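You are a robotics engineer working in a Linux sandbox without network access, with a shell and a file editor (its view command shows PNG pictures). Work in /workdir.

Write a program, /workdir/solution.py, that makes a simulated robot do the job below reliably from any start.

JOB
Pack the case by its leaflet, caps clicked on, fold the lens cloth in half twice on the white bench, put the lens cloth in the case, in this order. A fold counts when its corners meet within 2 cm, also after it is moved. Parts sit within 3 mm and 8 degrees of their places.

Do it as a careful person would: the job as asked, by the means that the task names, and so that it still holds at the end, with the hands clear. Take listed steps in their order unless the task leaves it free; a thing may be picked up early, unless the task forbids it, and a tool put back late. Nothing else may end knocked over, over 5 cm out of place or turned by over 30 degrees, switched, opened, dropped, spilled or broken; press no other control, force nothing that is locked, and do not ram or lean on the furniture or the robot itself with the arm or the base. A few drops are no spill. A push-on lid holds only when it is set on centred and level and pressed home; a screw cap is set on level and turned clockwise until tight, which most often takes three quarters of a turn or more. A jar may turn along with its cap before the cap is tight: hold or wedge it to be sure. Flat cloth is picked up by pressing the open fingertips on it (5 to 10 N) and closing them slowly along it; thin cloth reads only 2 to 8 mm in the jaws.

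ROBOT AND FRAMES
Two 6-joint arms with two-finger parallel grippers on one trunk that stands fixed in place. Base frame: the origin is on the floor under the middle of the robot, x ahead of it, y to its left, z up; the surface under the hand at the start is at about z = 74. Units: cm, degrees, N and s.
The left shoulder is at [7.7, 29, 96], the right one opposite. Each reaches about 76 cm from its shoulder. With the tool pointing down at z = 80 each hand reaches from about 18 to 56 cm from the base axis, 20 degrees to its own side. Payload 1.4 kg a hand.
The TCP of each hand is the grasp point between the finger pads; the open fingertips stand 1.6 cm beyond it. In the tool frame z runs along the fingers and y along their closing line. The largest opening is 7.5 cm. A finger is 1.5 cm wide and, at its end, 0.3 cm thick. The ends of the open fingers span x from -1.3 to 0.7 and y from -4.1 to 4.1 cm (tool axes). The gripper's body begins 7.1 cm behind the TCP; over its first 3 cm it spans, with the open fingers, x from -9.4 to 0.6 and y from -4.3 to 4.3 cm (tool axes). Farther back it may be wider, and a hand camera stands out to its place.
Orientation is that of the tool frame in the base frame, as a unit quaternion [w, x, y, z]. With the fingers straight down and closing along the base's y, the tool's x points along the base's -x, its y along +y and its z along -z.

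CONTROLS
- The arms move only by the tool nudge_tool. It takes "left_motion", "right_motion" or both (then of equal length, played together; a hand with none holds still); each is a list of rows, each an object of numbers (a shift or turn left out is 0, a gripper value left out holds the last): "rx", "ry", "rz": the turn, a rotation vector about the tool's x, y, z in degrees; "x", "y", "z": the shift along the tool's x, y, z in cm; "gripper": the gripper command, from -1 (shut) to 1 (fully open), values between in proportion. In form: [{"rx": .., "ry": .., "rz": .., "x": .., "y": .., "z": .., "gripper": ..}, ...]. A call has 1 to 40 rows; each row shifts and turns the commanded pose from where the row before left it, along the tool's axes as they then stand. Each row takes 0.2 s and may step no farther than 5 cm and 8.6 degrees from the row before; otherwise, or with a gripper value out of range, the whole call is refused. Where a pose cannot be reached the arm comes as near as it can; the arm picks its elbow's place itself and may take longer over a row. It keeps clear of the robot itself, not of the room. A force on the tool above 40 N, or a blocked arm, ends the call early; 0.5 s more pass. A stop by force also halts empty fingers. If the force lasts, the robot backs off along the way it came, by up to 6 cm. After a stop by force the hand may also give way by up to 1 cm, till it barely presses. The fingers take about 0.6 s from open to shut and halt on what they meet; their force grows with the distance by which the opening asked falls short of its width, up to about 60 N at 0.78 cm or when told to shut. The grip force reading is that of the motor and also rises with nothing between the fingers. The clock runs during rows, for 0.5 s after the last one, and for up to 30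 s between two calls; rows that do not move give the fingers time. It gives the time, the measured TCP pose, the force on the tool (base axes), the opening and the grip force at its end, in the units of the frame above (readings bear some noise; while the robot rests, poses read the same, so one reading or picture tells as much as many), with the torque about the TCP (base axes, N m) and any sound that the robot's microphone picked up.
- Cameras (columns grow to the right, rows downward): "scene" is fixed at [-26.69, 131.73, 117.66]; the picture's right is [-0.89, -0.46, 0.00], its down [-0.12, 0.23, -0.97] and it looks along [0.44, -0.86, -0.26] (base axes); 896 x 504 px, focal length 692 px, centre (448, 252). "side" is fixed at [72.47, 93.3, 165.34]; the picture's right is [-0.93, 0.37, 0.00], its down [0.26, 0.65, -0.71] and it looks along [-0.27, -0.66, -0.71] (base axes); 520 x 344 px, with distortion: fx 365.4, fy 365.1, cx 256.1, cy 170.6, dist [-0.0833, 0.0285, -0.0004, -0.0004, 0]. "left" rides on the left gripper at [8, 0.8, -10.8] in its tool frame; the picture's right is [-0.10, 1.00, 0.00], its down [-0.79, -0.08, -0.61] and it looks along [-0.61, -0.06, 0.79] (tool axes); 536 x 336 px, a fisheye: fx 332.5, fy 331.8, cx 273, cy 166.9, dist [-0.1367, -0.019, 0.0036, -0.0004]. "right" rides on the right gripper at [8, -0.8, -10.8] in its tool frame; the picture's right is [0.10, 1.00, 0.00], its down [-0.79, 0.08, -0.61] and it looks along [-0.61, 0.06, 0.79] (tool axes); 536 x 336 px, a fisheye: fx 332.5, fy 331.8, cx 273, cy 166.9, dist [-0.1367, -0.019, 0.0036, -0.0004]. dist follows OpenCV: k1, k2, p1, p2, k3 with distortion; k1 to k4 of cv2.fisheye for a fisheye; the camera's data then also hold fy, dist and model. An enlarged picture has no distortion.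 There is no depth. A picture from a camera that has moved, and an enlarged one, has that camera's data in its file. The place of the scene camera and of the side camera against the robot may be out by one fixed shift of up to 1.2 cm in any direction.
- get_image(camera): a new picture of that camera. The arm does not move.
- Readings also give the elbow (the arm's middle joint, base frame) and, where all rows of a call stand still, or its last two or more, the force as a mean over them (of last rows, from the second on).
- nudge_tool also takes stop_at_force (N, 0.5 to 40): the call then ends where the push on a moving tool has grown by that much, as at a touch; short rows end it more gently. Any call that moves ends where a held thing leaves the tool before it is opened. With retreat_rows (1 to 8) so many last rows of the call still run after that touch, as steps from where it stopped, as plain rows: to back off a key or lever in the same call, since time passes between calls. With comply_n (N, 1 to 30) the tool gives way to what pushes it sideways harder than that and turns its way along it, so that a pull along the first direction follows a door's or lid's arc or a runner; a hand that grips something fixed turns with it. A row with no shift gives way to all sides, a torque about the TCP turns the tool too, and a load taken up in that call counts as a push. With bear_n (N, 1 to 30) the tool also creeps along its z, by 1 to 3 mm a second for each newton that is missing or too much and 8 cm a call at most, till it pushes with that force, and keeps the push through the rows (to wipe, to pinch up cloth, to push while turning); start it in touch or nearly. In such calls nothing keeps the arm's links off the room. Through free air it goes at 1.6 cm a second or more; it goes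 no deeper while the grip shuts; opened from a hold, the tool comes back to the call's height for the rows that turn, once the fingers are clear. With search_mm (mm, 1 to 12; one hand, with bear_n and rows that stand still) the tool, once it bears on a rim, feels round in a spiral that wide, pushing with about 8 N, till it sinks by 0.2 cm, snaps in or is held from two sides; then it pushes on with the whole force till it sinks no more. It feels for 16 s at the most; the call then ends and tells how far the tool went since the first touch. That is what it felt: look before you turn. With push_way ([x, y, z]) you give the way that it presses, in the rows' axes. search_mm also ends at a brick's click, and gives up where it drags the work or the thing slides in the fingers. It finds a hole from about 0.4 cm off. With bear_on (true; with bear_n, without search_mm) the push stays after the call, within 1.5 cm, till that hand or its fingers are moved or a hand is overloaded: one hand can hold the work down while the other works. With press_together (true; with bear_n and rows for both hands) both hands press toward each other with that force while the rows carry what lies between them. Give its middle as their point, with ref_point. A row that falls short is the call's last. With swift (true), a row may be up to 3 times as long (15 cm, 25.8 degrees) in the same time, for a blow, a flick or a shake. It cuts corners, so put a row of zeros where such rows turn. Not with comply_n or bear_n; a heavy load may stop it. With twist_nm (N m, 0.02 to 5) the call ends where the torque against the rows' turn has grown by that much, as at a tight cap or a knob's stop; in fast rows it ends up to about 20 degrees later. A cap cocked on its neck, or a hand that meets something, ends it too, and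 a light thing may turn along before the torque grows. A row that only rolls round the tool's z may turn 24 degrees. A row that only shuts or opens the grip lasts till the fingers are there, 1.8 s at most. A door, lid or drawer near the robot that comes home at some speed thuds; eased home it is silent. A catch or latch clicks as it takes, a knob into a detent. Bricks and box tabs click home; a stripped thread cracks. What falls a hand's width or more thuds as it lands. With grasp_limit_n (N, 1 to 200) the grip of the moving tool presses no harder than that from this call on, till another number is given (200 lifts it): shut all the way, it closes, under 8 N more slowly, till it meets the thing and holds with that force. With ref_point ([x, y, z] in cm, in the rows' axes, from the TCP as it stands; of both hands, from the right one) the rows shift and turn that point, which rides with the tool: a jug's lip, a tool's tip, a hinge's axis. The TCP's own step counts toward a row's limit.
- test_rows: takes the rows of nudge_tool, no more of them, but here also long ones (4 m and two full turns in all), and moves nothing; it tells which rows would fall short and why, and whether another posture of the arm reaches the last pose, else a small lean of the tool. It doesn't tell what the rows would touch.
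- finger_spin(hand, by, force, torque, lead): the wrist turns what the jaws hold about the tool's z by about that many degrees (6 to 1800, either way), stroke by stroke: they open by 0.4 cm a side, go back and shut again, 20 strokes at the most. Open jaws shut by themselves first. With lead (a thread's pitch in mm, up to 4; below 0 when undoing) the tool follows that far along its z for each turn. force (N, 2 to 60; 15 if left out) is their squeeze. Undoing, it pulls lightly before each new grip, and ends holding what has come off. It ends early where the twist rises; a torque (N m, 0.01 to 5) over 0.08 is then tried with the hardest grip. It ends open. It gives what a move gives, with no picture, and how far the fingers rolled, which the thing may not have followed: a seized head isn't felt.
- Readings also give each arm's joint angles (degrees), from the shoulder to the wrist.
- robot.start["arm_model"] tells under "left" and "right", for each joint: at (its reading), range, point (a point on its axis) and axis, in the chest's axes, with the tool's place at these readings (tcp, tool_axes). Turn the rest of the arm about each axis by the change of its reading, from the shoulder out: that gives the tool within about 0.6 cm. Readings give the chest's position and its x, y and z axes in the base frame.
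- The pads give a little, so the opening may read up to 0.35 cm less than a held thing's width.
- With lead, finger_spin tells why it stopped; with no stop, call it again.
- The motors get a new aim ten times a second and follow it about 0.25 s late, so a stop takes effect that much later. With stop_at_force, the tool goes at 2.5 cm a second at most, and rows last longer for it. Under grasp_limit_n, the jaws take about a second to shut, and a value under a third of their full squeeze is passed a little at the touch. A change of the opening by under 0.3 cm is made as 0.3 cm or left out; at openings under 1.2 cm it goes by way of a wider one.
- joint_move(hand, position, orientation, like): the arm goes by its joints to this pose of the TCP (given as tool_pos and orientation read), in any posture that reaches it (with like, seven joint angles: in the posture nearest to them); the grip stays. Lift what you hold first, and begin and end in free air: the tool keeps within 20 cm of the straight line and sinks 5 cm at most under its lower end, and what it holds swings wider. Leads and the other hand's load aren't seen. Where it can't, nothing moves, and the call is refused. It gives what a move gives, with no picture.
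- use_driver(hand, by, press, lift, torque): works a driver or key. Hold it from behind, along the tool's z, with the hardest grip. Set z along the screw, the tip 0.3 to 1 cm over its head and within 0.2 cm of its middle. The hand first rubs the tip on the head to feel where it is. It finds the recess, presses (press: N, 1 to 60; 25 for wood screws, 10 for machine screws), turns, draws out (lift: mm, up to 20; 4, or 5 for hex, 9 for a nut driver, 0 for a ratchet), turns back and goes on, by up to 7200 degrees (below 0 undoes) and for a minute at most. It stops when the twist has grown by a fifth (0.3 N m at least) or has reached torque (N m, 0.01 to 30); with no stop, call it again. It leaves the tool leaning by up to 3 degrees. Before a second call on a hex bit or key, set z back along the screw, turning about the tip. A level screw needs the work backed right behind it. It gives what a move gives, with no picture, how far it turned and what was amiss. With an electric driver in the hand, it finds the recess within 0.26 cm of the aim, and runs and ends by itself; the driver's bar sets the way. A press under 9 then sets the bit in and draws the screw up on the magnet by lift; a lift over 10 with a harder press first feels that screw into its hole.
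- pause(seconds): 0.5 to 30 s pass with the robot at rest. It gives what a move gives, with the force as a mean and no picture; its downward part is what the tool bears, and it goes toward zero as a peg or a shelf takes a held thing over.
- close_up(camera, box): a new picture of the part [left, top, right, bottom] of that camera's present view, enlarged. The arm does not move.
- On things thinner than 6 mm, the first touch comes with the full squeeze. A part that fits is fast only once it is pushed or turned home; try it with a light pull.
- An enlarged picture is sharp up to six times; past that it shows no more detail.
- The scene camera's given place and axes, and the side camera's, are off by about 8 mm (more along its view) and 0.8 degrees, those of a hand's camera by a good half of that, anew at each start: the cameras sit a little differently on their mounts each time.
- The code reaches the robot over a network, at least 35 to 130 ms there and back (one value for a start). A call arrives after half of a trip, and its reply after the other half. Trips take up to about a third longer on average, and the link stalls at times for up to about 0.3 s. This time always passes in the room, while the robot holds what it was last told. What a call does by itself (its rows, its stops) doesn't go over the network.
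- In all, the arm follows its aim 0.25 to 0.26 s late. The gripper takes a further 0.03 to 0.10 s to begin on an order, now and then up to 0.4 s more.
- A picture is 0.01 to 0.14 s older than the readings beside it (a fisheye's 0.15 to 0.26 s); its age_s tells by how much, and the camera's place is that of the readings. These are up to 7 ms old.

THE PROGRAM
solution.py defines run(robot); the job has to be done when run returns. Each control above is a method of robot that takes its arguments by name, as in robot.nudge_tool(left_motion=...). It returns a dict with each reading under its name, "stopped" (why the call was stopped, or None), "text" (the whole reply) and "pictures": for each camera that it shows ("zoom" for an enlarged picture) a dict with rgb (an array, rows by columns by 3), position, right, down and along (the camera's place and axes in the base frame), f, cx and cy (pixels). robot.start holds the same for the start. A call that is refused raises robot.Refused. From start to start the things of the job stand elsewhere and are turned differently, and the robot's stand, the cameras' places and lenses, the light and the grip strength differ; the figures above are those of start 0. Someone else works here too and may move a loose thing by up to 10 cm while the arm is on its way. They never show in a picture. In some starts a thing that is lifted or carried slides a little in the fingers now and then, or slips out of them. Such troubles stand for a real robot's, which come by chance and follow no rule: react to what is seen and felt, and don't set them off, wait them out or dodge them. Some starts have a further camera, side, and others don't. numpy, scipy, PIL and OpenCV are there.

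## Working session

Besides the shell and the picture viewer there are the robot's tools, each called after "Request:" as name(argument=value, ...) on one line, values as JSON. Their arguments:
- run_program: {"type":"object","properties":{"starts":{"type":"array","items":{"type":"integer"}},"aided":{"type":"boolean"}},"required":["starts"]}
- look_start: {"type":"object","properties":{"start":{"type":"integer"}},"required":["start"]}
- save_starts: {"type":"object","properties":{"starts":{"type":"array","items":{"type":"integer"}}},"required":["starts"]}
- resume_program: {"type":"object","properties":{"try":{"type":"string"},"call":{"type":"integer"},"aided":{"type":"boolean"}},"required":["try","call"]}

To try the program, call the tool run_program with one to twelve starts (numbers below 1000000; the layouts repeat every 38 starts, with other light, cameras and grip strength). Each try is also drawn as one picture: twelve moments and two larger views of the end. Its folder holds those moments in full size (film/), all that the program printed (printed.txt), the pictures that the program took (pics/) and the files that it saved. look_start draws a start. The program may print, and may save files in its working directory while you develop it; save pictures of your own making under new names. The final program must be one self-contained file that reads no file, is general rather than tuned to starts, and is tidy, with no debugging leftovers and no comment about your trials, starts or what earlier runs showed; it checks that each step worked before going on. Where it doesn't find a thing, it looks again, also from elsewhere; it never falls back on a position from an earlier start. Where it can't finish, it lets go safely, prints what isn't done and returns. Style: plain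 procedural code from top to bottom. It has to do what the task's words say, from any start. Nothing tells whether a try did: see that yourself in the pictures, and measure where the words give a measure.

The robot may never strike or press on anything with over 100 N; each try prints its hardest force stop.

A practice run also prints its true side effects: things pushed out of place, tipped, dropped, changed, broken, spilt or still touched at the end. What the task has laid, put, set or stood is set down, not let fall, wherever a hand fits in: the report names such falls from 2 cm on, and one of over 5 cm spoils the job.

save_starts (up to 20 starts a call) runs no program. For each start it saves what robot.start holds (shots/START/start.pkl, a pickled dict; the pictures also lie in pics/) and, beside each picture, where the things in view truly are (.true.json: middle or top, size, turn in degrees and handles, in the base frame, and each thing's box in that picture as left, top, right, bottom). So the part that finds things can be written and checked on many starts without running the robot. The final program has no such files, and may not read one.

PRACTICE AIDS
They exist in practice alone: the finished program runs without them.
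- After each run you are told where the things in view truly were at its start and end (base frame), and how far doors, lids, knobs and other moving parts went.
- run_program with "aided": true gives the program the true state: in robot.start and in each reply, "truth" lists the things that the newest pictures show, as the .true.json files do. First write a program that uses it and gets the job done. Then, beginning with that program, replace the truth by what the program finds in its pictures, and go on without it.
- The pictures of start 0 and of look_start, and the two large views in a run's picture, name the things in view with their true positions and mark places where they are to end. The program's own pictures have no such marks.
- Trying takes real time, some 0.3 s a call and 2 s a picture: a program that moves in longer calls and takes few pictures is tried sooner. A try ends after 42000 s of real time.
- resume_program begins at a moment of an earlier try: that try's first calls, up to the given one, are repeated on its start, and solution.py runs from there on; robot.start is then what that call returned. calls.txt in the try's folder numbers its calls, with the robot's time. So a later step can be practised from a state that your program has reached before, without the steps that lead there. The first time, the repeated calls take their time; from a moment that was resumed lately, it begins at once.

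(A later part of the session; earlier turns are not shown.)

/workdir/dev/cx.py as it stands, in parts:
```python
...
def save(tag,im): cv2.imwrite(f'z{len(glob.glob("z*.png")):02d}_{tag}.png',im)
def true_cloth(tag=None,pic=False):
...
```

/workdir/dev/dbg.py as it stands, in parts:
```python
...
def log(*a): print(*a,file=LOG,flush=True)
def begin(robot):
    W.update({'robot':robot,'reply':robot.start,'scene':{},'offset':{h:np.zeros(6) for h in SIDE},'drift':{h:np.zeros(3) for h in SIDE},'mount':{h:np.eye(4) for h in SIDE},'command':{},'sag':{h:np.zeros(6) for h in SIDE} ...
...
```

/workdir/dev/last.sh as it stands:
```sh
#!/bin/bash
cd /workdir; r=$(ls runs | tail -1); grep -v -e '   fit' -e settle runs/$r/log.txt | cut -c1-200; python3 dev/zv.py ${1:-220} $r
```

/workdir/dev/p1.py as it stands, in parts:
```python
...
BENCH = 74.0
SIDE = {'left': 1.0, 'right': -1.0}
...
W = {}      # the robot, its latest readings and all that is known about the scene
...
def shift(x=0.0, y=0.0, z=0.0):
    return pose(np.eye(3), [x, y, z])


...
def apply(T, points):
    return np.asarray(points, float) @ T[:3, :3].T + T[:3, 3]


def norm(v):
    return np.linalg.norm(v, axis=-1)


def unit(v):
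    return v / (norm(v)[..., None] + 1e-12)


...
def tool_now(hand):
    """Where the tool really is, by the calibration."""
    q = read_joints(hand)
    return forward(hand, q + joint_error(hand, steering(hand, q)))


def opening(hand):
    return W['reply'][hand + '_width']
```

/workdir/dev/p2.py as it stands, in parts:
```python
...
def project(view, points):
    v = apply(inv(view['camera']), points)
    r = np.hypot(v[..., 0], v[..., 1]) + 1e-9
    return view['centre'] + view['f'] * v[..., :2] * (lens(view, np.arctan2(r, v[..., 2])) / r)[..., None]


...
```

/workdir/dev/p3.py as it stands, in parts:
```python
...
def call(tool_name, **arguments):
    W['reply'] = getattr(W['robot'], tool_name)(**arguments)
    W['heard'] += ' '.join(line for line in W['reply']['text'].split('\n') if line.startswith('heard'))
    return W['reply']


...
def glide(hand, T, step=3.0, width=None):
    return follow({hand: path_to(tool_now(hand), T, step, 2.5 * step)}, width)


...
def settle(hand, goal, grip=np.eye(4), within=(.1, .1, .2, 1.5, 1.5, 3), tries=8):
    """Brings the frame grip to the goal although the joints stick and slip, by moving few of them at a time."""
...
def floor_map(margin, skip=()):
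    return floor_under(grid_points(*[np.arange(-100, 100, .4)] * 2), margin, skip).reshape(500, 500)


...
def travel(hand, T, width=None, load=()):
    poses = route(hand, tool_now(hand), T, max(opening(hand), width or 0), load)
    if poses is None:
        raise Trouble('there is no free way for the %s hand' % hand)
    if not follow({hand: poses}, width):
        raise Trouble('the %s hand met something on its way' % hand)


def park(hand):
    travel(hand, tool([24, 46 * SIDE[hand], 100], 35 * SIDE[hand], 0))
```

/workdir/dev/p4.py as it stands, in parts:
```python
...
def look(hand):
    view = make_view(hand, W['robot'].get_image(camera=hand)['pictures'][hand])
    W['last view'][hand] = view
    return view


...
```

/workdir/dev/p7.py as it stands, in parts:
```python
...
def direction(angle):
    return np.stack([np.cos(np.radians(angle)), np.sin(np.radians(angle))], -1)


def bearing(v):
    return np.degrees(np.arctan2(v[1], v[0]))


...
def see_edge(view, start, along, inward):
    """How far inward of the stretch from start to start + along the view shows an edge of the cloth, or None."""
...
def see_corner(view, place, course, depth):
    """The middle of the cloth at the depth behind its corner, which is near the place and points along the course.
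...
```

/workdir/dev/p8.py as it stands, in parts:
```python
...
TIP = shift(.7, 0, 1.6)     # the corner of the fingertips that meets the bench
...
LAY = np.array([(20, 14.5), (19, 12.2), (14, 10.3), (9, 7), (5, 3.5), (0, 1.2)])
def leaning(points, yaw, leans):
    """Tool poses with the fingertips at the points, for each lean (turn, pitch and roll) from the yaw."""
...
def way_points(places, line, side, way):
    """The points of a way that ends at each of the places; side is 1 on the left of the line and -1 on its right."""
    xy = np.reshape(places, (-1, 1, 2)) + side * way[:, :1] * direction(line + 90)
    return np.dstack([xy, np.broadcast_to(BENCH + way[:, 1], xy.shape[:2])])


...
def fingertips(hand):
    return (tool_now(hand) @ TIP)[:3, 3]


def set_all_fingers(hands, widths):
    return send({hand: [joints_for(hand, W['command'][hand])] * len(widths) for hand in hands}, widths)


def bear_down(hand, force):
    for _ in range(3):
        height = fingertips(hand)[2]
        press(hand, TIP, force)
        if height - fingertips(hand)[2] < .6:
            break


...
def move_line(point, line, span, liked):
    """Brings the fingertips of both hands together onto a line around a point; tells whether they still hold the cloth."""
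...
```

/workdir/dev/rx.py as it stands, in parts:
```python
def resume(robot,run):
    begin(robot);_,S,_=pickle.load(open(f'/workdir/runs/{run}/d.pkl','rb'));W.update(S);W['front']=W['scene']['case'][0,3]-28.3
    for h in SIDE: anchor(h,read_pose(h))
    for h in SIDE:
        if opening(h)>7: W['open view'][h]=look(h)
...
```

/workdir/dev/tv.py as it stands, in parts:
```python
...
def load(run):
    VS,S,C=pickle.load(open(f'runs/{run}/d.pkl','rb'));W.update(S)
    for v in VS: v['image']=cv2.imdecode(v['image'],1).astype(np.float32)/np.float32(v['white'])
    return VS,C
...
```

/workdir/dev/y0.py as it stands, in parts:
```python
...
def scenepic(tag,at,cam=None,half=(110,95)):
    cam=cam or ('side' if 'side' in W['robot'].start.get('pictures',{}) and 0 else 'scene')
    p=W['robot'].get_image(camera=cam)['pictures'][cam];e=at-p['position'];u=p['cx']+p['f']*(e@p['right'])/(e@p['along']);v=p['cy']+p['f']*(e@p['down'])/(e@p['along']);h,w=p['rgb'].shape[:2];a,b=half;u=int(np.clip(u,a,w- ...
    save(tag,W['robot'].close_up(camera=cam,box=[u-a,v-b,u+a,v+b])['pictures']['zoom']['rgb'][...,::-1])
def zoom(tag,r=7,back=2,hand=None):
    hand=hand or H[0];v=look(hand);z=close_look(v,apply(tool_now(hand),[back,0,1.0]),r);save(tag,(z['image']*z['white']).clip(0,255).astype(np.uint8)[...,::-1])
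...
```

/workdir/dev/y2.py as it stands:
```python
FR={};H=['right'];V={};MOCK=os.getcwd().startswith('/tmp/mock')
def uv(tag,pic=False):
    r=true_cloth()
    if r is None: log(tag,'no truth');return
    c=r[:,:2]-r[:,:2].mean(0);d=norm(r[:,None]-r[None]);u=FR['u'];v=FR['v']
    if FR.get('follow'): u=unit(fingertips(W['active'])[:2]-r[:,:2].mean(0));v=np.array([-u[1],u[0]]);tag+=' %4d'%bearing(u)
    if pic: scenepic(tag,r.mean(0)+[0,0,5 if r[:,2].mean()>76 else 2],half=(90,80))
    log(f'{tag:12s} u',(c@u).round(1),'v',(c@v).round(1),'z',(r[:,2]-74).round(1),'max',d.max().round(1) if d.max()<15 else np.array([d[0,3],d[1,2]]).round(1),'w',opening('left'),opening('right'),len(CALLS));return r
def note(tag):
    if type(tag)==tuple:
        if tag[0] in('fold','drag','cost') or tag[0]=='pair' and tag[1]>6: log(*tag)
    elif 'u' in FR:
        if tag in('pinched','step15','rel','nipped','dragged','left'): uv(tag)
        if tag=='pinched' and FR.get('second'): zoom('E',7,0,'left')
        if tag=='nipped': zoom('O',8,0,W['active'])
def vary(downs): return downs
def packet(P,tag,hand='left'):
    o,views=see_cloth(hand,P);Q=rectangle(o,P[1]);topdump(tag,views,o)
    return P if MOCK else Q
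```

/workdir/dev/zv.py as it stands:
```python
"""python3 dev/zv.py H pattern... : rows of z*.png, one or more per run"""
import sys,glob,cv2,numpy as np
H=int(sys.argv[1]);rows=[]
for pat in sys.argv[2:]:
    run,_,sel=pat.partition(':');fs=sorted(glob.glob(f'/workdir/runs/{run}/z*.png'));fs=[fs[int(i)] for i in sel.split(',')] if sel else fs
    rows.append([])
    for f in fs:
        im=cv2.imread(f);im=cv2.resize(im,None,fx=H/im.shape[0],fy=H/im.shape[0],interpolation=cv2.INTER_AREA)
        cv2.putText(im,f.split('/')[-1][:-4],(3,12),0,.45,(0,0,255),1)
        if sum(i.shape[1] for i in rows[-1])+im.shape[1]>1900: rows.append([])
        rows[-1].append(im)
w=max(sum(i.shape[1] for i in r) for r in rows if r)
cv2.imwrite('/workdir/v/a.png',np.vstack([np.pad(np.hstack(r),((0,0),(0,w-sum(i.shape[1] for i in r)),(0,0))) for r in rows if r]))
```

```bash
cd /workdir/dev; cat > x25.py <<'EOF'
def note(tag): pass
def run(robot):
    try:
        resume(robot,'048_start14');W['floor']=floor_map(1.5);FR.update(u=direction(83.2-90),v=direction(83.2))
        uv('closed');zoom('closed',5,0,'left');scenepic('s',fingertips('left'),half=(60,45))
        leans=dict(right=np.array([0,35,0.]),left=np.array([0,15,0.]))
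        left, right = fingertips('left'), fingertips('right')
        for z in (1.5,3,6,10,15.5):
            move_line((left + right) / 2 + [0, 0, z], bearing(left - right), norm(left - right) - .3, leans);uv('z%d'%z);log(fingertips('left')-left,fingertips('right')-right)
            if z in(3,10): zoom('z%d'%z,5,0,'left');scenepic('s',fingertips('left'),half=(60,45))
    except Exception: log(traceback.format_exc());print('FAILED',traceback.format_exc()[-100:])
EOF
./mk.sh p1.py p2.py p3.py p4.py p5.py p6.py p7.py p8.py dbg.py cx.py rx.py y0.py y2.py x25.py; cut -c1-110 ../runs/048_start30/calls.txt | sed -n '112,124p'
```

```text
112 194.2 s get_image
113 195.6 s nudge_tool
114 195.8 s get_image
115 195.9 s get_image
116 196.1 s close_up
117 196.2 s close_up
118 196.3 s get_image
119 201.9 s nudge_tool
120 202.0 s get_image
121 202.1 s close_up
122 202.3 s close_up
123 202.4 s close_up
124 202.5 s close_up
```

Request:
resume_program(try="048_start14", call=102, aided=true)

```text
start 14: the program ran to its end; ended at 187 s after 25 calls; force stops 0; side effects: ck cloth is still touched; picture: runs/049_start14/film.png
truly, at the start (base frame, cm): polish tin middle [41.4, -38.1, 75.6], turned -83.0 degrees; eye loupe middle [48.7, -14.3, 75.8], turned -99.0 degrees; lens brush middle [47.9, -7.1, 77.8], turned -152.0 degrees; dust blower middle [57.4, -45.2, 78.6], turned 39.0 degrees; swab tube middle [49.5, -30.1, 77.5], turned 164.0 degrees; lens cleaner middle [42.0, -27.0, 78.1], turned -85.0 degrees; cleaner cap middle [38.3, 5.8, 75.3], turned 114.0 degrees; swab cap middle [45.7, 2.6, 74.7], turned -108.0 degrees; polish cap middle [39.2, -13.2, 74.6], turned -110.0 degrees; lens cloth middle [58.0, 28.8, 74.0], its own corners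 [[45.1, 44.9, 74.1], [41.9, 17.0, 74.1], [70.0, 13.3, 74.1], [73.3, 41.2, 74.1]], 100% lying open; white bench top [69.0, 3.5, 74.0], turned -90.0 degrees; case top [63.0, -20.9, 74.5], turned -90.0 degrees; blue case middle [63.0, -14.5, 75.2], turned -90.0 degrees
truly, at the end (base frame, cm): polish tin middle [41.4, -38.1, 75.6], turned -83.0 degrees; eye loupe middle [48.7, -14.3, 75.8], turned -99.0 degrees; lens brush middle [47.9, -7.1, 77.8], turned -152.0 degrees; dust blower middle [57.4, -45.2, 78.6], turned 39.0 degrees; swab tube middle [49.5, -30.1, 77.5], turned 164.0 degrees; lens cleaner middle [42.0, -27.0, 78.1], turned -85.0 degrees; cleaner cap middle [38.3, 5.8, 75.3], turned 114.0 degrees; swab cap middle [45.7, 2.6, 74.7], turned -108.0 degrees; polish cap middle [39.2, -13.2, 74.6], turned -110.0 degrees; lens cloth middle [49.4, 24.6, 83.3], its own corners [[50.9, 39.8, 78.0], [47.0, 12.2, 76.6], [49.9, 10.2, 76.6], [50.8, 38.0, 75.6]], 10% lying open; white bench top [69.0, 3.5, 74.0], turned -90.0 degrees; case top [63.0, -20.9, 74.5], turned -90.0 degrees; blue case middle [63.0, -14.5, 75.2], turned -90.0 degrees; leaflet middle [85.6, -11.8, 87.3], turned -87.0 degrees
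```

```bash
cd /workdir; dev/last.sh 300
```

```text
closed       u [-12.3 -12.4  12.4  12.3] v [ 14.3 -13.8 -14.4  13.8] z [0.1 0.1 0.1 0.1] max [24.5 24.8] w 0.17 0.17 2
z1           u [-12.2 -12.6  12.4  12.4] v [ 14.4 -13.7 -14.4  13.7] z [0.1 0.1 0.1 0.1] max [24.6 25. ] w 0.17 0.17 5
[-0.01 -0.13  1.51] [-0.01  0.06  1.17]
z3           u [-11.7 -12.3  12.1  11.9] v [ 14.4 -13.7 -14.4  13.7] z [0.1 0.1 0.1 0.1] max [23.7 24.4] w 0.17 0.17 6
[-0.09 -0.19  2.85] [-0.36 -0.04  2.27]
z6           u [-10.  -10.7  10.7  10. ] v [ 14.4 -13.7 -14.4  13.7] z [0.1 0.1 0.1 0.1] max [19.9 21.4] w 0.17 0.17 9
[-0.3  -0.21  5.76] [-0.12 -0.05  5.28]
z10          u [-6.2 -6.5  7.2  5.6] v [ 14.4 -13.6 -14.5  13.6] z [0.1 0.1 0.1 0.1] max [11.8 13.7] w 0.17 0.17 10
[-0.28 -0.22  9.62] [-0.2   0.13  9.26]
z15          u [-0.5 -1.1  2.  -0.4] v [ 14.8 -13.1 -14.7  13. ] z [4.  2.6 2.6 1.6] max [3.  3.5] w 0.17 0.17 13
[-0.23 -0.26 15.17] [-0.08  0.09 14.82]
```

View /workdir/v/a.png

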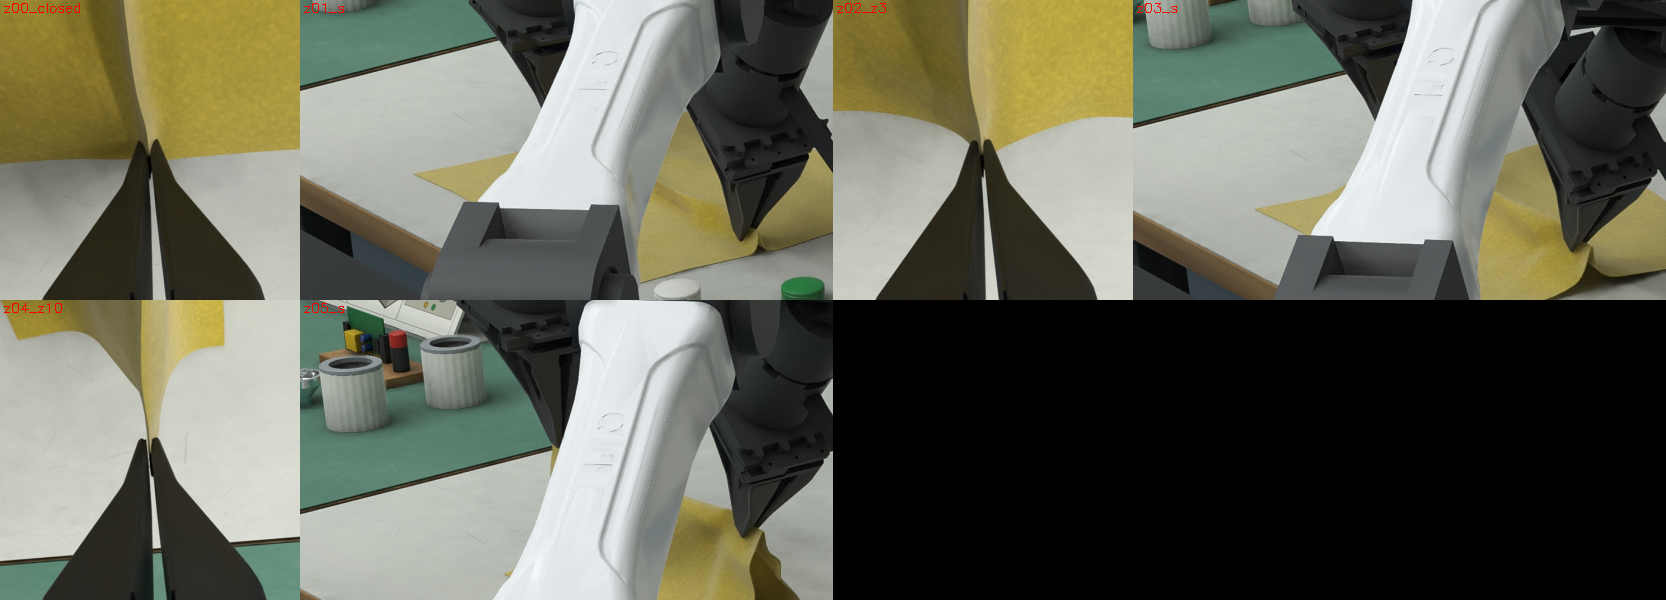

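```bash
cd /workdir/dev; cat > t62.py <<'EOF'
from t61 import *
ims=[]
for s in (14,8):
    VS,C=load(f'048_start{s}');row=[]
    for tag in ('hover left','own left','watch left'):
        v=[v for v in VS if v.get('tag')==(1,tag) and v['dist'] is not None][0];c=v['truth']
        im=np.ascontiguousarray((v['image'][...,::-1]*200).clip(0,255).astype(np.uint8))
        T=v['tips']['left'] if 'tips' in v else v['tool']
        for p in [*c,*apply(T,[[.7,2.1,1.6],[.7,-2.1,1.6]])]: cv2.drawMarker(im,tuple(project(v,p).astype(int)),(0,0,255),0,8)
        row.append(im)
    ims.append(np.hstack(row))
cv2.imwrite('v/a.png',np.vstack(ims))
EOF
python3 t62.py
```

```text
(no output)
```

View /workdir/v/a.png

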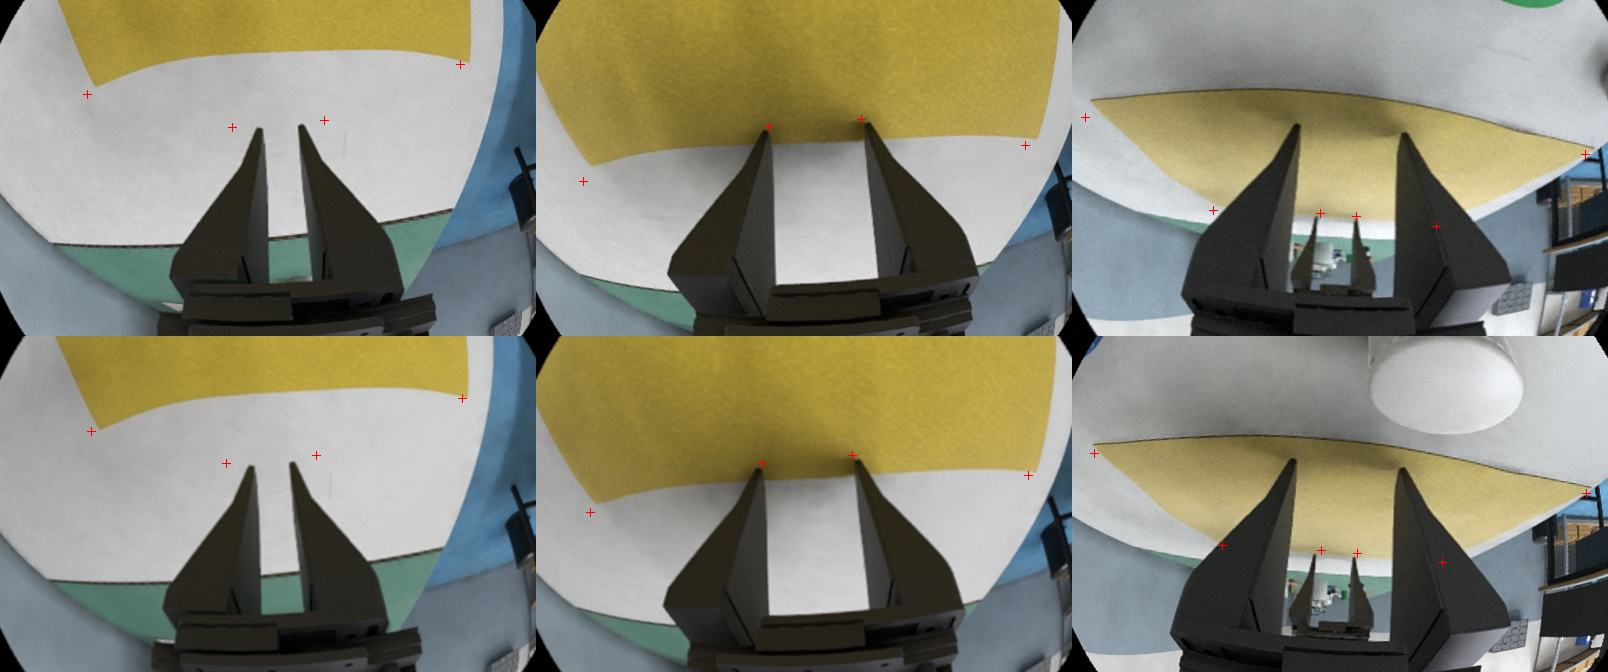

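```bash
cd /workdir; ls runs/049_start14/pics | head -20; cat > dev/t63.py <<'EOF'
from tv import *
import glob
VS,C=load('048_start14');v=[v for v in VS if v.get('tag')==(1,'own left') and v['dist'] is not None][0]
a=(v['image']*v['white']).clip(0,255).astype(np.uint8)[...,::-1]
fs=sorted(glob.glob('runs/049_start14/pics/*left.png'));print(fs)
ims=[a]+[cv2.imread(f) for f in fs[-3:]]
cv2.imwrite('v/a.png',np.vstack([np.hstack(ims[:2]),np.hstack(ims[2:])]))
EOF
cd dev; python3 t63.py
```

```text
124_scene.json
124_scene.png
127_scene.json
127_scene.png
128_left.json
128_left.png
129_zoom.json
129_zoom.png
130_scene.json
130_scene.png
131_zoom.json
131_zoom.png
133_scene.json
133_scene.png
135_scene.json
135_scene.png
136_left.json
136_left.png
137_zoom.json
137_zoom.png
['runs/049_start14/pics/128_left.png', 'runs/049_start14/pics/136_left.png', 'runs/049_start14/pics/144_left.png']
```

View /workdir/v/a.png

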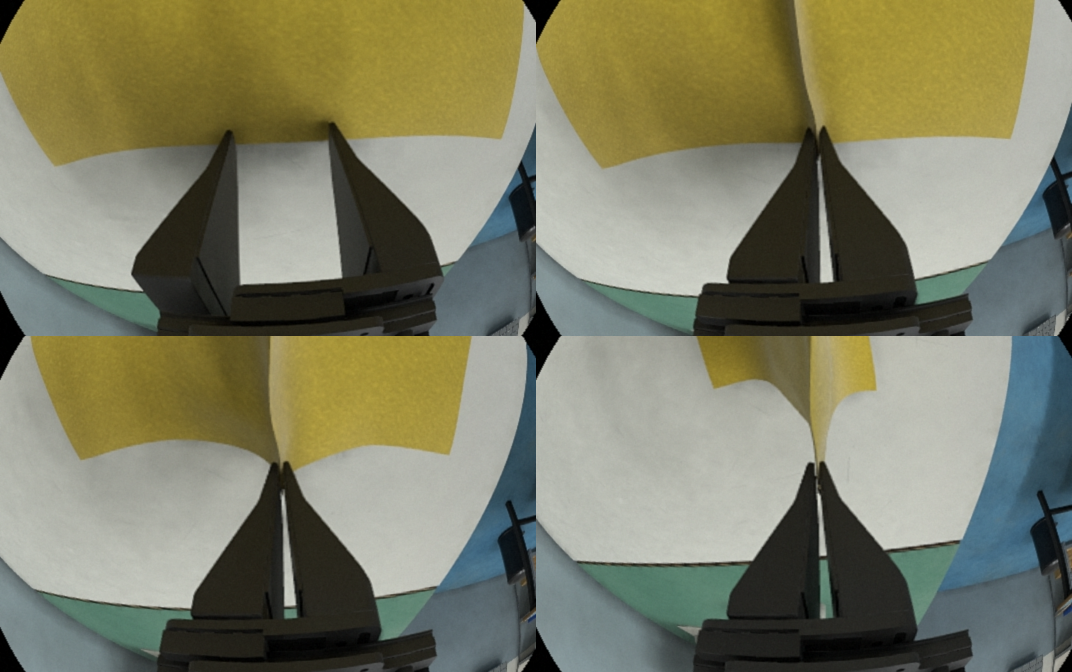

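```bash
cd /workdir/dev; cat > x25.py <<'EOF'
def note(tag): pass
def run(robot):
    try:
        begin(robot);_,S,_=pickle.load(open('/workdir/runs/048_start14/d.pkl','rb'));W.update(S)
        c0=true_cloth();u=direction(83.2-90);t0=fingertips('left');prev=4.2
        for w in (4.2,3.5,2.8,2.1,1.4,0,0):
            rows=[{'gripper':2*x/7.5-1} for x in ((prev+w)/2 if w else 0,w)];prev=w
            call('nudge_tool',left_motion=rows,right_motion=rows,grasp_limit_n=200)
            c=true_cloth();v=look('left');log(w,opening('left'),((c-c0)[:,:2]@u).round(2),fingertips('left')-t0,W['reply']['left_wrist_force'])
            im=(v['image']*v['white']).clip(0,255).astype(np.uint8)[...,::-1]
            save('f%.1f'%w,im[90:300].copy());zoom('z',3,0,'left')
    except Exception: log(traceback.format_exc());print('FAILED',traceback.format_exc()[-100:])
EOF
./mk.sh p1.py p2.py p3.py p4.py p5.py p6.py p7.py p8.py dbg.py cx.py rx.py y0.py y2.py x25.py
```

```text
(no output)
```

Request:
resume_program(try="048_start14", call=97, aided=true)

```text
start 14: the program ran to its end; ended at 182 s after 36 calls; force stops 0; side effects: ck cloth is still touched; picture: runs/050_start14/film.png
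truly, at the start (base frame, cm): polish tin middle [41.4, -38.1, 75.6], turned -83.0 degrees; eye loupe middle [48.7, -14.3, 75.8], turned -99.0 degrees; lens brush middle [47.9, -7.1, 77.8], turned -152.0 degrees; dust blower middle [57.4, -45.2, 78.6], turned 39.0 degrees; swab tube middle [49.5, -30.1, 77.5], turned 164.0 degrees; lens cleaner middle [42.0, -27.0, 78.1], turned -85.0 degrees; cleaner cap middle [38.3, 5.8, 75.3], turned 114.0 degrees; swab cap middle [45.7, 2.6, 74.7], turned -108.0 degrees; polish cap middle [39.2, -13.2, 74.6], turned -110.0 degrees; lens cloth middle [58.0, 28.8, 74.0], its own corners [[45.1, 44.9, 74.1], [41.9, 17.0, 74.1], [70.0, 13.3, 74.1], [73.3, 41.2, 74.1]], 100% lying open; white bench top [69.0, 3.5, 74.0], turned -90.0 degrees; case top [63.0, -20.9, 74.5], turned -90.0 degrees; blue case middle [63.0, -14.5, 75.2], turned -90.0 degrees
truly, at the end (base frame, cm): polish tin middle [41.4, -38.1, 75.6], turned -83.0 degrees; eye loupe middle [48.7, -14.3, 75.8], turned -99.0 degrees; lens brush middle [47.9, -7.1, 77.8], turned -152.0 degrees; dust blower middle [57.4, -45.2, 78.6], turned 39.0 degrees; swab tube middle [49.5, -30.1, 77.5], turned 164.0 degrees; lens cleaner middle [42.0, -27.0, 78.1], turned -85.0 degrees; cleaner cap middle [38.3, 5.8, 75.3], turned 114.0 degrees; swab cap middle [45.7, 2.6, 74.7], turned -108.0 degrees; polish cap middle [39.2, -13.2, 74.6], turned -110.0 degrees; lens cloth middle [50.6, 24.7, 74.1], its own corners [[39.9, 40.8, 74.1], [36.3, 12.9, 74.1], [60.9, 9.3, 74.1], [64.4, 37.2, 74.1]], 91% lying open; white bench top [69.0, 3.5, 74.0], turned -90.0 degrees; case top [63.0, -20.9, 74.5], turned -90.0 degrees; blue case middle [63.0, -14.5, 75.2], turned -90.0 degrees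; leaflet middle [85.6, -11.8, 87.3], turned -87.0 degrees
```

```bash
cd /workdir; dev/last.sh 170
```

```text
4.2 4.23 [0. 0. 0. 0.] [0. 0. 0.] [0.3, -0.9, 8.1]
3.5 3.33 [ 0.31  0.2  -0.41 -0.72] [-0.21 -0.   -0.01] [-2.9, 0.6, 8.1]
2.8 2.67 [ 0.61  0.5  -0.71 -1.13] [-0.24 -0.03 -0.02] [-3.9, 0.5, 7.9]
2.1 2.01 [ 0.92  0.81 -1.12 -1.52] [-0.25 -0.01 -0.03] [-4.6, -0.5, 7.7]
1.4 1.34 [ 1.22  1.2  -1.41 -1.82] [-0.25 -0.   -0.03] [-4.6, -0.8, 7.9]
0 0.17 [ 2.    1.59 -1.9  -1.7 ] [-0.36 -0.03 -0.01] [0.1, 0.6, 6.6]
0 0.17 [ 2.    1.59 -1.9  -1.7 ] [-0.36 -0.03 -0.01] [0.0, 0.6, 7.4]
```

View /workdir/v/a.png

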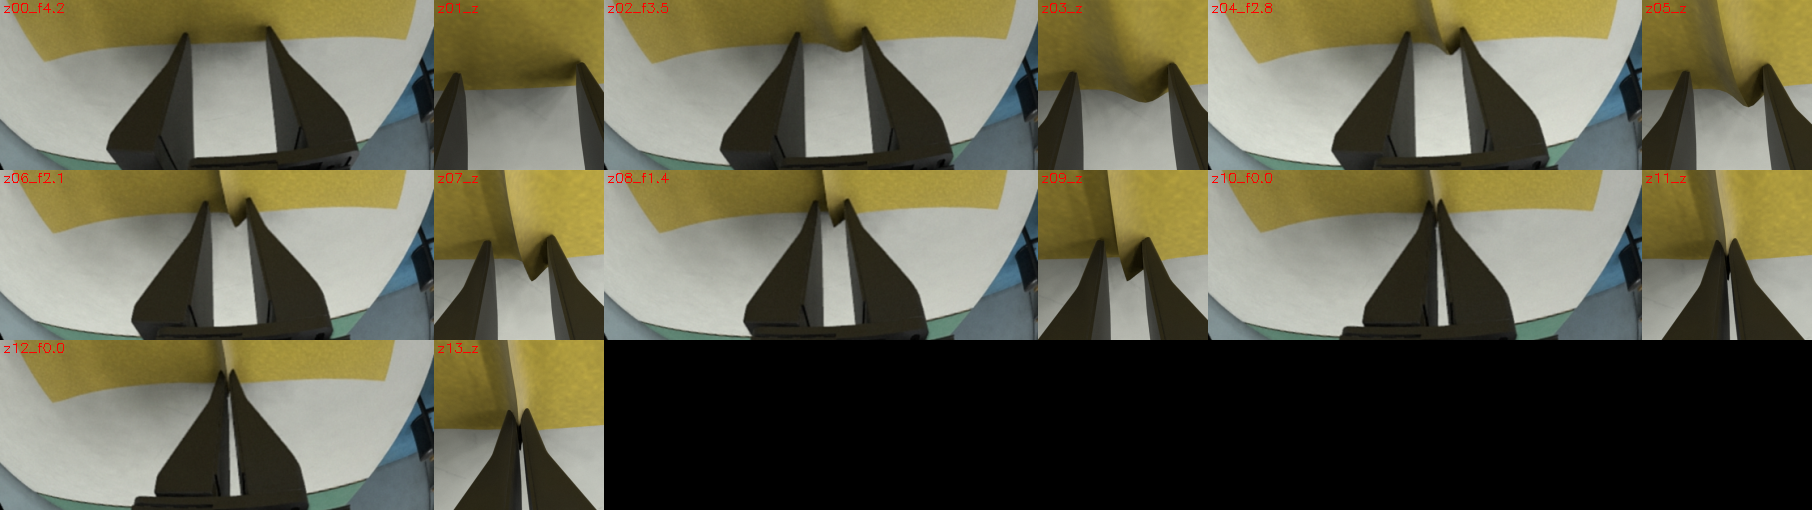

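```bash
cd /workdir; grep FLAT runs/048_start23/log.txt; cut -c1-60 runs/048_start23/calls.txt | sed -n '34,46p'; cd dev; cat > x25.py <<'EOF'
def note(tag): pass
def lopside(hand,c,idx):
    v=look(hand);m=c[:,:2].mean(0);seen=[see_corner(v,c[i,:2],bearing(c[i,:2]-m),0) for i in idx]
    if any(s is None for s in seen): return np.nan
    return ((v['tool']@TIP)[:2,3]-(seen[0]+seen[1])/2)@unit(seen[1]-seen[0])
def run(robot):
    try:
        resume(robot,'048_start23');W['floor']=floor_map(1.5)
        for hand,idx,pitch in (('right',[1,2],35),('left',[0,3],15)):
            park('left' if hand=='right' else 'right')
            for off in (0,.4,.8,1.2,1.6,-.4,-.8,-1.2):
                c=true_cloth();u=unit(c[idx[1],:2]-c[idx[0],:2]);n=np.array([-u[1],u[0]]);line=bearing(n)
                place=c[idx,:2].mean(0)-SIDE[hand]*1.2*n;down=leaning(np.r_[place,BENCH],line,[0,pitch,0])[0]
                travel(hand,shift(z=7)@down,1.5);v=look(hand);m=c[:,:2].mean(0)
                seen=[see_corner(v,c[i,:2],bearing(c[i,:2]-m),0) for i in idx];e=see_edge(v,place+SIDE[hand]*1.2*n-2.5*u,5*u,-SIDE[hand]*n)
                d=np.mean([(s-c[i,:2])@u for s,i in zip(seen,idx) if s is not None] or [0])
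                down=shift(*((d+off)*u-SIDE[hand]*(e or 0)*n))@down
                glide(hand, shift(z=.8) @ down, 1.5, 4.2);settle(hand, shift(z=.8) @ down, within=(.2, .2, .4, .7, .7, 3))
                glide(hand, shift(z=-.2) @ down, .4);land=(fingertips(hand)-(down@TIP)[:3,3])[:2]@u;bear_down(hand,8);W['squeeze'][hand]=200
                m0=lopside(hand,c,idx);set_all_fingers([hand], np.r_[np.arange(4.2, 1.2, -.35), 0, 0]);c1=true_cloth();m1=lopside(hand,c1,idx);w=opening(hand)
                set_all_fingers([hand], np.r_[np.arange(1.3, 4.2, .4), 4.2, 4.2]);glide(hand,shift(z=3)@tool_now(hand),1);c2=true_cloth()
                log(hand,'off %.1f land %.2f m0 %.2f m1 %.2f w %.2f'%(off,land,m0,m1,w),'moved',((c1-c)[idx,:2]@u).round(1),'side',norm(c[idx[0]]-c[idx[1]]).round(1),'->',norm(c2[idx[0]]-c2[idx[1]]).round(1),[s is not None for s in seen])
    except Exception: log(traceback.format_exc());print('FAILED',traceback.format_exc()[-100:])
EOF
./mk.sh p1.py p2.py p3.py p4.py p5.py p6.py p7.py p8.py dbg.py cx.py rx.py y0.py y2.py x25.py
```

```text
FLAT call 38 (array([49.74, 27.37]), 73.3007583618164, 28.11505889892578, 28.474245071411133)
34 56.0 s get_image
35 76.3 s nudge_tool
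36 76.5 s get_image
37 79.0 s nudge_tool
38 79.0 s get_image
39 79.4 s get_image
40 84.8 s nudge_tool
41 92.0 s nudge_tool
42 92.2 s get_image
43 92.4 s get_image
44 94.0 s nudge_tool
45 94.8 s nudge_tool
46 95.7 s nudge_tool
```

Request:
resume_program(try="048_start23", call=38, aided=true)

```text
start 23: the program ran to its end; ended at 168 s after 73 calls; force stops 0; side effects: none; picture: runs/051_start23/film.png
truly, at the start (base frame, cm): polish tin middle [35.1, -39.2, 75.6], turned 99.0 degrees; eye loupe middle [44.4, -17.0, 75.8], turned 0.0 degrees; lens brush middle [43.0, -9.6, 77.8], turned -24.0 degrees; dust blower middle [37.4, -20.7, 78.6], turned -95.0 degrees; swab tube middle [32.8, -27.6, 77.5], turned -59.0 degrees; lens cleaner middle [43.8, -31.3, 78.1], turned 73.0 degrees; cleaner cap middle [41.1, 3.3, 75.3], turned -56.0 degrees; swab cap middle [33.9, 7.1, 74.7], turned -25.0 degrees; polish cap middle [33.4, -12.1, 74.6], turned 20.0 degrees; lens cloth middle [51.1, 27.5, 74.0], its own corners [[40.8, 45.5, 74.1], [33.4, 18.4, 74.1], [60.6, 10.4, 74.1], [68.1, 37.5, 74.1]], 100% lying open; white bench top [64.0, 3.5, 74.0], turned -90.0 degrees; case top [58.0, -20.9, 74.5], turned -90.0 degrees; blue case middle [58.0, -14.5, 75.2], turned -90.0 degrees
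truly, at the end (base frame, cm): polish tin middle [35.1, -39.2, 75.6], turned 99.0 degrees; eye loupe middle [44.4, -17.0, 75.8], turned 0.0 degrees; lens brush middle [43.0, -9.6, 77.8], turned -24.0 degrees; dust blower middle [37.4, -20.7, 78.6], turned -95.0 degrees; swab tube middle [32.8, -27.6, 77.5], turned -59.0 degrees; lens cleaner middle [43.8, -31.3, 78.1], turned 73.0 degrees; cleaner cap middle [41.1, 3.3, 75.3], turned -56.0 degrees; swab cap middle [33.9, 7.1, 74.7], turned -25.0 degrees; polish cap middle [33.4, -12.1, 74.6], turned 20.0 degrees; lens cloth middle [51.5, 26.0, 74.3], its own corners [[39.9, 42.3, 74.1], [41.0, 14.2, 74.1], [58.3, 9.4, 74.1], [67.4, 36.0, 74.1]], 88% lying open; white bench top [64.0, 3.5, 74.0], turned -90.0 degrees; case top [58.0, -20.9, 74.5], turned -90.0 degrees; blue case middle [58.0, -14.5, 75.2], turned -90.0 degrees
FAILED is no free way for the %s hand' % hand)
<run_path>.Trouble: there is no free way for the right hand
```

```bash
cd /workdir; r=$(ls runs | tail -1); grep -v -e '   fit' -e settle runs/$r/log.txt | cut -c1-200
```

```text
right off 0.0 land -0.01 m0 0.67 m1 0.55 w 0.19 moved [ 2.4 -3.1] side 28.4 -> 24.5 [True, False]
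right off 0.4 land -0.02 m0 0.17 m1 -0.80 w 0.19 moved [1.5 0.2] side 24.5 -> 24.6 [True, True]
right off 0.8 land 0.04 m0 1.19 m1 0.22 w 0.19 moved [1.5 0. ] side 24.6 -> 23.9 [True, False]
right off 1.2 land -0.05 m0 0.95 m1 0.31 w 0.17 moved [1.4 0. ] side 23.9 -> 23.4 [True, True]
right off 1.6 land 0.03 m0 1.54 m1 -1.47 w 0.19 moved [6.2 0.3] side 23.4 -> 18.0 [True, False]
Traceback (most recent call last):
  File "solution.py", line 1785, in run
    travel(hand,shift(z=7)@down,1.5);v=look(hand);m=c[:,:2].mean(0)
    ~~~~~~^^^^^^^^^^^^^^^^^^^^^^^^^^
  File "solution.py", line 681, in travel
    raise Trouble('there is no free way for the %s hand' % hand)
<run_path>.Trouble: there is no free way for the right hand
```

```bash
cd /workdir; cut -c1-60 runs/048_start23/calls.txt | awk '{if(p!=""&&$2-p>2.5)print; p=$2}' | sed -n '12,26p' | tr '\n' ';'; cd dev; cat > x25.py <<'EOF'
def note(tag): pass
ALL=LEANS.copy()
def gaps(tag):
    c=true_cloth();v=c[:,:2]@direction(90);u=c[:,0]
    log(tag,'gap %.2f %.2f shear %.2f %.2f'%(v[0]-v[3],v[1]-v[2],u[0]-u[3],u[1]-u[2]),'z',(c[:,2]-74).round(1),'tipz',[round(fingertips(h)[2]-74,1) for h in SIDE],[opening(h) for h in SIDE])
def run(robot):
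    global LEANS
    try:
        resume(robot,'048_start23');W['floor']=floor_map(1.5);goal=np.array([45.25,15.18])
        left, right = fingertips('left'), fingertips('right');span=norm(left-right)-.3
        leans=dict(right=np.array([0,35,0.]),left=np.array([0,15,0.]))
        move_line((left + right) / 2 + [0, 0, 15.5], bearing(left - right), span, leans)
        for roll,end,sp in ((0,1.2,0),(0,.3,0),(30,.6,0),(45,.6,0),(60,.8,0),(45,.6,-1.5)):
            LEANS=ALL;way=LAY.copy();way[-1,1]=end;pts=way_points(goal,0,1,way)[0]
            move_line(np.r_[pts[2,:2],BENCH+17],0,span+sp,leans);move_line(pts[0]+[0,0,1],0,span+sp,leans);gaps('hang')
            for k,p in enumerate(pts):
                if k>=3: LEANS=ALL[ALL[:,2]==roll]
                move_line(p,0,span+sp,leans)
                if k>=4 or k>=2 and end==1.2: gaps('  roll %d end %.1f k %d'%(roll,end,k))
            log('     rolls',[np.degrees(np.arcsin(tool_now(h)[1,2])).round() for h in SIDE])
    except Exception: log(traceback.format_exc());print('FAILED',traceback.format_exc()[-100:])
EOF
./mk.sh p1.py p2.py p3.py p4.py p5.py p6.py p7.py p8.py dbg.py cx.py rx.py y0.py y2.py x25.py; cut -c1-60 ../runs/048_start23/calls.txt | sed -n '68,82p' | tr '\n' ';'
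```

```text
31 52.9 s nudge_tool;33 55.9 s nudge_tool;35 76.3 s nudge_tool;40 84.8 s nudge_tool;41 92.0 s nudge_tool;55 103.3 s nudge_tool;76 120.5 s nudge_tool;81 126.7 s nudge_tool;83 133.9 s nudge_tool;89 144.7 s nudge_tool;92 152.8 s nudge_tool;93 157.2 s nudge_tool;95 164.9 s nudge_tool;97 169.7 s nudge_tool;98 176.8 s nudge_tool;68 110.4 s get_image;69 110.5 s close_up;70 110.7 s close_up;71 110.8 s close_up;72 110.9 s close_up;73 111.1 s close_up;74 111.2 s get_image;75 111.3 s get_image;76 120.5 s nudge_tool;77 120.7 s get_image;78 122.1 s nudge_tool;79 123.5 s nudge_tool;80 123.6 s get_image;81 126.7 s nudge_tool;82 126.8 s get_image;
```

Request:
resume_program(try="048_start23", call=79, aided=true)

```text
start 23: the program ran to its end; ended at 265 s after 77 calls; force stops 0; side effects: ck cloth is still touched; picture: runs/052_start23/film.png
truly, at the start (base frame, cm): polish tin middle [35.1, -39.2, 75.6], turned 99.0 degrees; eye loupe middle [44.4, -17.0, 75.8], turned 0.0 degrees; lens brush middle [43.0, -9.6, 77.8], turned -24.0 degrees; dust blower middle [37.4, -20.7, 78.6], turned -95.0 degrees; swab tube middle [32.8, -27.6, 77.5], turned -59.0 degrees; lens cleaner middle [43.8, -31.3, 78.1], turned 73.0 degrees; cleaner cap middle [41.1, 3.3, 75.3], turned -56.0 degrees; swab cap middle [33.9, 7.1, 74.7], turned -25.0 degrees; polish cap middle [33.4, -12.1, 74.6], turned 20.0 degrees; lens cloth middle [51.1, 27.5, 74.0], its own corners [[40.8, 45.5, 74.1], [33.4, 18.4, 74.1], [60.6, 10.4, 74.1], [68.1, 37.5, 74.1]], 100% lying open; white bench top [64.0, 3.5, 74.0], turned -90.0 degrees; case top [58.0, -20.9, 74.5], turned -90.0 degrees; blue case middle [58.0, -14.5, 75.2], turned -90.0 degrees
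truly, at the end (base frame, cm): polish tin middle [35.1, -39.2, 75.6], turned 99.0 degrees; eye loupe middle [44.4, -17.0, 75.8], turned 0.0 degrees; lens brush middle [43.0, -9.6, 77.8], turned -24.0 degrees; swab tube middle [32.8, -27.6, 77.5], turned -59.0 degrees; lens cleaner middle [43.8, -31.3, 78.1], turned 73.0 degrees; cleaner cap middle [41.1, 3.3, 75.3], turned -56.0 degrees; swab cap middle [33.9, 7.1, 74.7], turned -25.0 degrees; polish cap middle [33.4, -12.1, 74.6], turned 20.0 degrees; lens cloth middle [46.3, 21.6, 74.2], its own corners [[61.3, 27.5, 74.1], [33.2, 28.5, 74.2], [32.2, 28.5, 74.1], [60.3, 27.8, 74.1]], 52% lying open; white bench top [64.0, 3.5, 74.0], turned -90.0 degrees; case top [58.0, -20.9, 74.5], turned -90.0 degrees; blue case middle [58.0, -14.5, 75.2], turned -90.0 degrees; leaflet middle [82.9, -15.8, 87.3], turned -84.0 degrees
```

```bash
cd /workdir; r=$(ls runs | tail -1); grep -v -e '   fit' -e settle runs/$r/log.txt | cut -c1-200
```

```text
hang gap 0.80 1.60 shear 0.10 0.00 z [3.6 2.7 2.1 4.4] tipz [np.float64(15.3), np.float64(15.1)] [0.19, 0.17]
  roll 0 end 1.2 k 2 gap 1.40 1.50 shear 0.40 0.30 z [0.1 0.1 0.1 0.1] tipz [np.float64(10.1), np.float64(10.1)] [0.19, 0.17]
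   ! 9 stopped in row 13 (left hand): the arm was blocked (upper arm on the other arm); the commanded pose is now the measured one the left upper arm leant on something, up to 11 N stopped in row 13 (
  roll 0 end 1.2 k 3 gap 1.50 1.00 shear 0.20 0.20 z [0.1 0.1 0.1 0.1] tipz [np.float64(6.8), np.float64(6.8)] [0.19, 0.17]
  roll 0 end 1.2 k 4 gap 0.90 0.90 shear 0.80 0.70 z [0.2 0.1 0.1 0.1] tipz [np.float64(2.6), np.float64(3.4)] [0.19, 0.17]
  roll 0 end 1.2 k 5 gap 0.60 1.00 shear 0.90 1.00 z [0.2 0.1 0.1 0.1] tipz [np.float64(0.6), np.float64(1.5)] [0.19, 0.17]
     rolls [np.float64(-24.0), np.float64(24.0)]
hang gap 0.80 2.50 shear 0.20 0.20 z [3.5 2.7 2.1 4.3] tipz [np.float64(15.3), np.float64(15.1)] [0.19, 0.17]
   ! 19 stopped in row 13 (left hand): the arm was blocked (upper arm on the other arm); the commanded pose is now the measured one the left upper arm leant on something, up to 11 N stopped in row 13 
  roll 0 end 0.3 k 4 gap 0.80 1.00 shear 0.90 0.80 z [0.2 0.1 0.1 0.1] tipz [np.float64(2.6), np.float64(3.4)] [0.19, 0.17]
  roll 0 end 0.3 k 5 gap 0.60 1.00 shear 1.10 1.00 z [0.2 0.1 0.1 0.1] tipz [np.float64(0.2), np.float64(1.4)] [0.19, 0.17]
     rolls [np.float64(-24.0), np.float64(26.0)]
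hang gap 1.20 1.60 shear 0.20 0.10 z [3.4 2.7 2.1 4.3] tipz [np.float64(15.2), np.float64(15.1)] [0.19, 0.17]
  roll 30 end 0.6 k 4 gap 0.00 0.80 shear 1.00 1.00 z [0.1 0.1 0.1 0.1] tipz [np.float64(2.8), np.float64(3.1)] [0.19, 0.17]
  roll 30 end 0.6 k 5 gap -1.00 0.80 shear 1.60 1.70 z [0.1 0.1 0.1 0.1] tipz [np.float64(0.4), np.float64(1.0)] [0.19, 0.17]
     rolls [np.float64(7.0), np.float64(38.0)]
hang gap 0.30 1.50 shear 0.20 0.20 z [3.5 2.7 2.1 4.3] tipz [np.float64(15.2), np.float64(15.0)] [0.19, 0.17]
  roll 45 end 0.6 k 4 gap 0.30 0.30 shear 0.90 0.80 z [0.2 0.1 0.1 0.1] tipz [np.float64(3.5), np.float64(3.4)] [0.19, 0.17]
  roll 45 end 0.6 k 5 gap -0.60 0.40 shear 1.30 1.30 z [0.1 0.1 0.1 0.1] tipz [np.float64(0.2), np.float64(0.6)] [0.19, 0.17]
     rolls [np.float64(32.0), np.float64(43.0)]
hang gap 0.90 1.00 shear 0.30 0.00 z [3.5 2.7 2.1 4.3] tipz [np.float64(15.2), np.float64(15.1)] [0.19, 0.17]
  roll 60 end 0.8 k 4 gap -0.10 0.30 shear 1.10 1.10 z [0.1 0.1 0.1 0.1] tipz [np.float64(3.2), np.float64(3.5)] [0.19, 0.19]
   ! 47 None right hand out of reach, approached as far as the arm can: row 11 (row 11: the arm would meet the robot's body; short by 0.5 cm and 2.0 degrees)
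  roll 60 end 0.8 k 5 gap -1.20 -0.10 shear 1.40 1.40 z [0.1 0.2 0.1 0.2] tipz [np.float64(0.9), np.float64(1.3)] [0.19, 0.17]
     rolls [np.float64(6.0), np.float64(37.0)]
hang gap 2.80 0.00 shear 0.30 0.00 z [3.7 2.7 2.1 4.5] tipz [np.float64(15.3), np.float64(15.1)] [0.19, 0.17]
  roll 45 end 0.6 k 4 gap 0.60 0.00 shear 0.70 0.60 z [0.2 0.2 0.1 0.1] tipz [np.float64(3.5), np.float64(3.4)] [0.19, 0.17]
  roll 45 end 0.6 k 5 gap -0.30 0.00 shear 1.00 1.00 z [0.1 0.2 0.1 0.1] tipz [np.float64(0.6), np.float64(0.5)] [0.19, 0.17]
     rolls [np.float64(31.0), np.float64(36.0)]
```

```bash
cd /workdir/dev; cat > x25.py <<'EOF'
def note(tag): pass
ALL=LEANS.copy()
def lean_of(h,line=0):
    e=Rotation.from_matrix(tool_now(h)[:3,:3]).as_euler('ZXY',degrees=True);return np.array([e[0]-line,(180-e[2]+180)%360-180,e[1]]).round()
def gaps(tag):
    c=true_cloth();v=c[:,:2]@direction(90);u=c[:,0];l,r=fingertips('left'),fingertips('right')
    log(tag,'gap %.1f %.1f shear %.1f %.1f'%(v[0]-v[3],v[1]-v[2],u[0]-u[3],u[1]-u[2]),'len',(v-[l[1],r[1],r[1],l[1]]).round(1),'out',(u-[l[0],r[0],r[0],l[0]]).round(1),'tipz %.1f %.1f span %.1f'%(l[2]-74,r[2]-74,norm(l-r)),lean_of('left'),lean_of('right'))
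def run(robot):
    global LEANS
    try:
        resume(robot,'048_start23');W['floor']=floor_map(1.5);goal=np.array([45.25,15.18])
        left, right = fingertips('left'), fingertips('right');span=norm(left-right)-.3;log(span,robot.start['pictures'].keys())
        leans=dict(right=np.array([0,35,0.]),left=np.array([0,15,0.]))
        move_line((left + right) / 2 + [0, 0, 15.5], bearing(left - right), span, leans)
        for roll,end in ((None,1.2),(45,.6)):
            LEANS=ALL;way=LAY.copy();way[-1,1]=end;pts=way_points(goal,0,1,way)[0]
            if roll: move_line(np.r_[pts[2,:2],BENCH+17],0,span,leans)
            for k,p in enumerate(pts):
                if k>=3 and roll: LEANS=ALL[ALL[:,2]==roll]
                move_line(p,0,span,leans)
                gaps('  roll %s end %.1f k %d'%(roll,end,k))
                if k>=3: scenepic('%s_%d'%(roll,k),np.r_[p[:2]+[0,5],78],half=(110,60))
                if k==5: zoom('L',8,0,'left');zoom('R',8,0,'right')
    except Exception: log(traceback.format_exc());print('FAILED',traceback.format_exc()[-100:])
EOF
./mk.sh p1.py p2.py p3.py p4.py p5.py p6.py p7.py p8.py dbg.py cx.py rx.py y0.py y2.py x25.py
```

```text
(no output)
```

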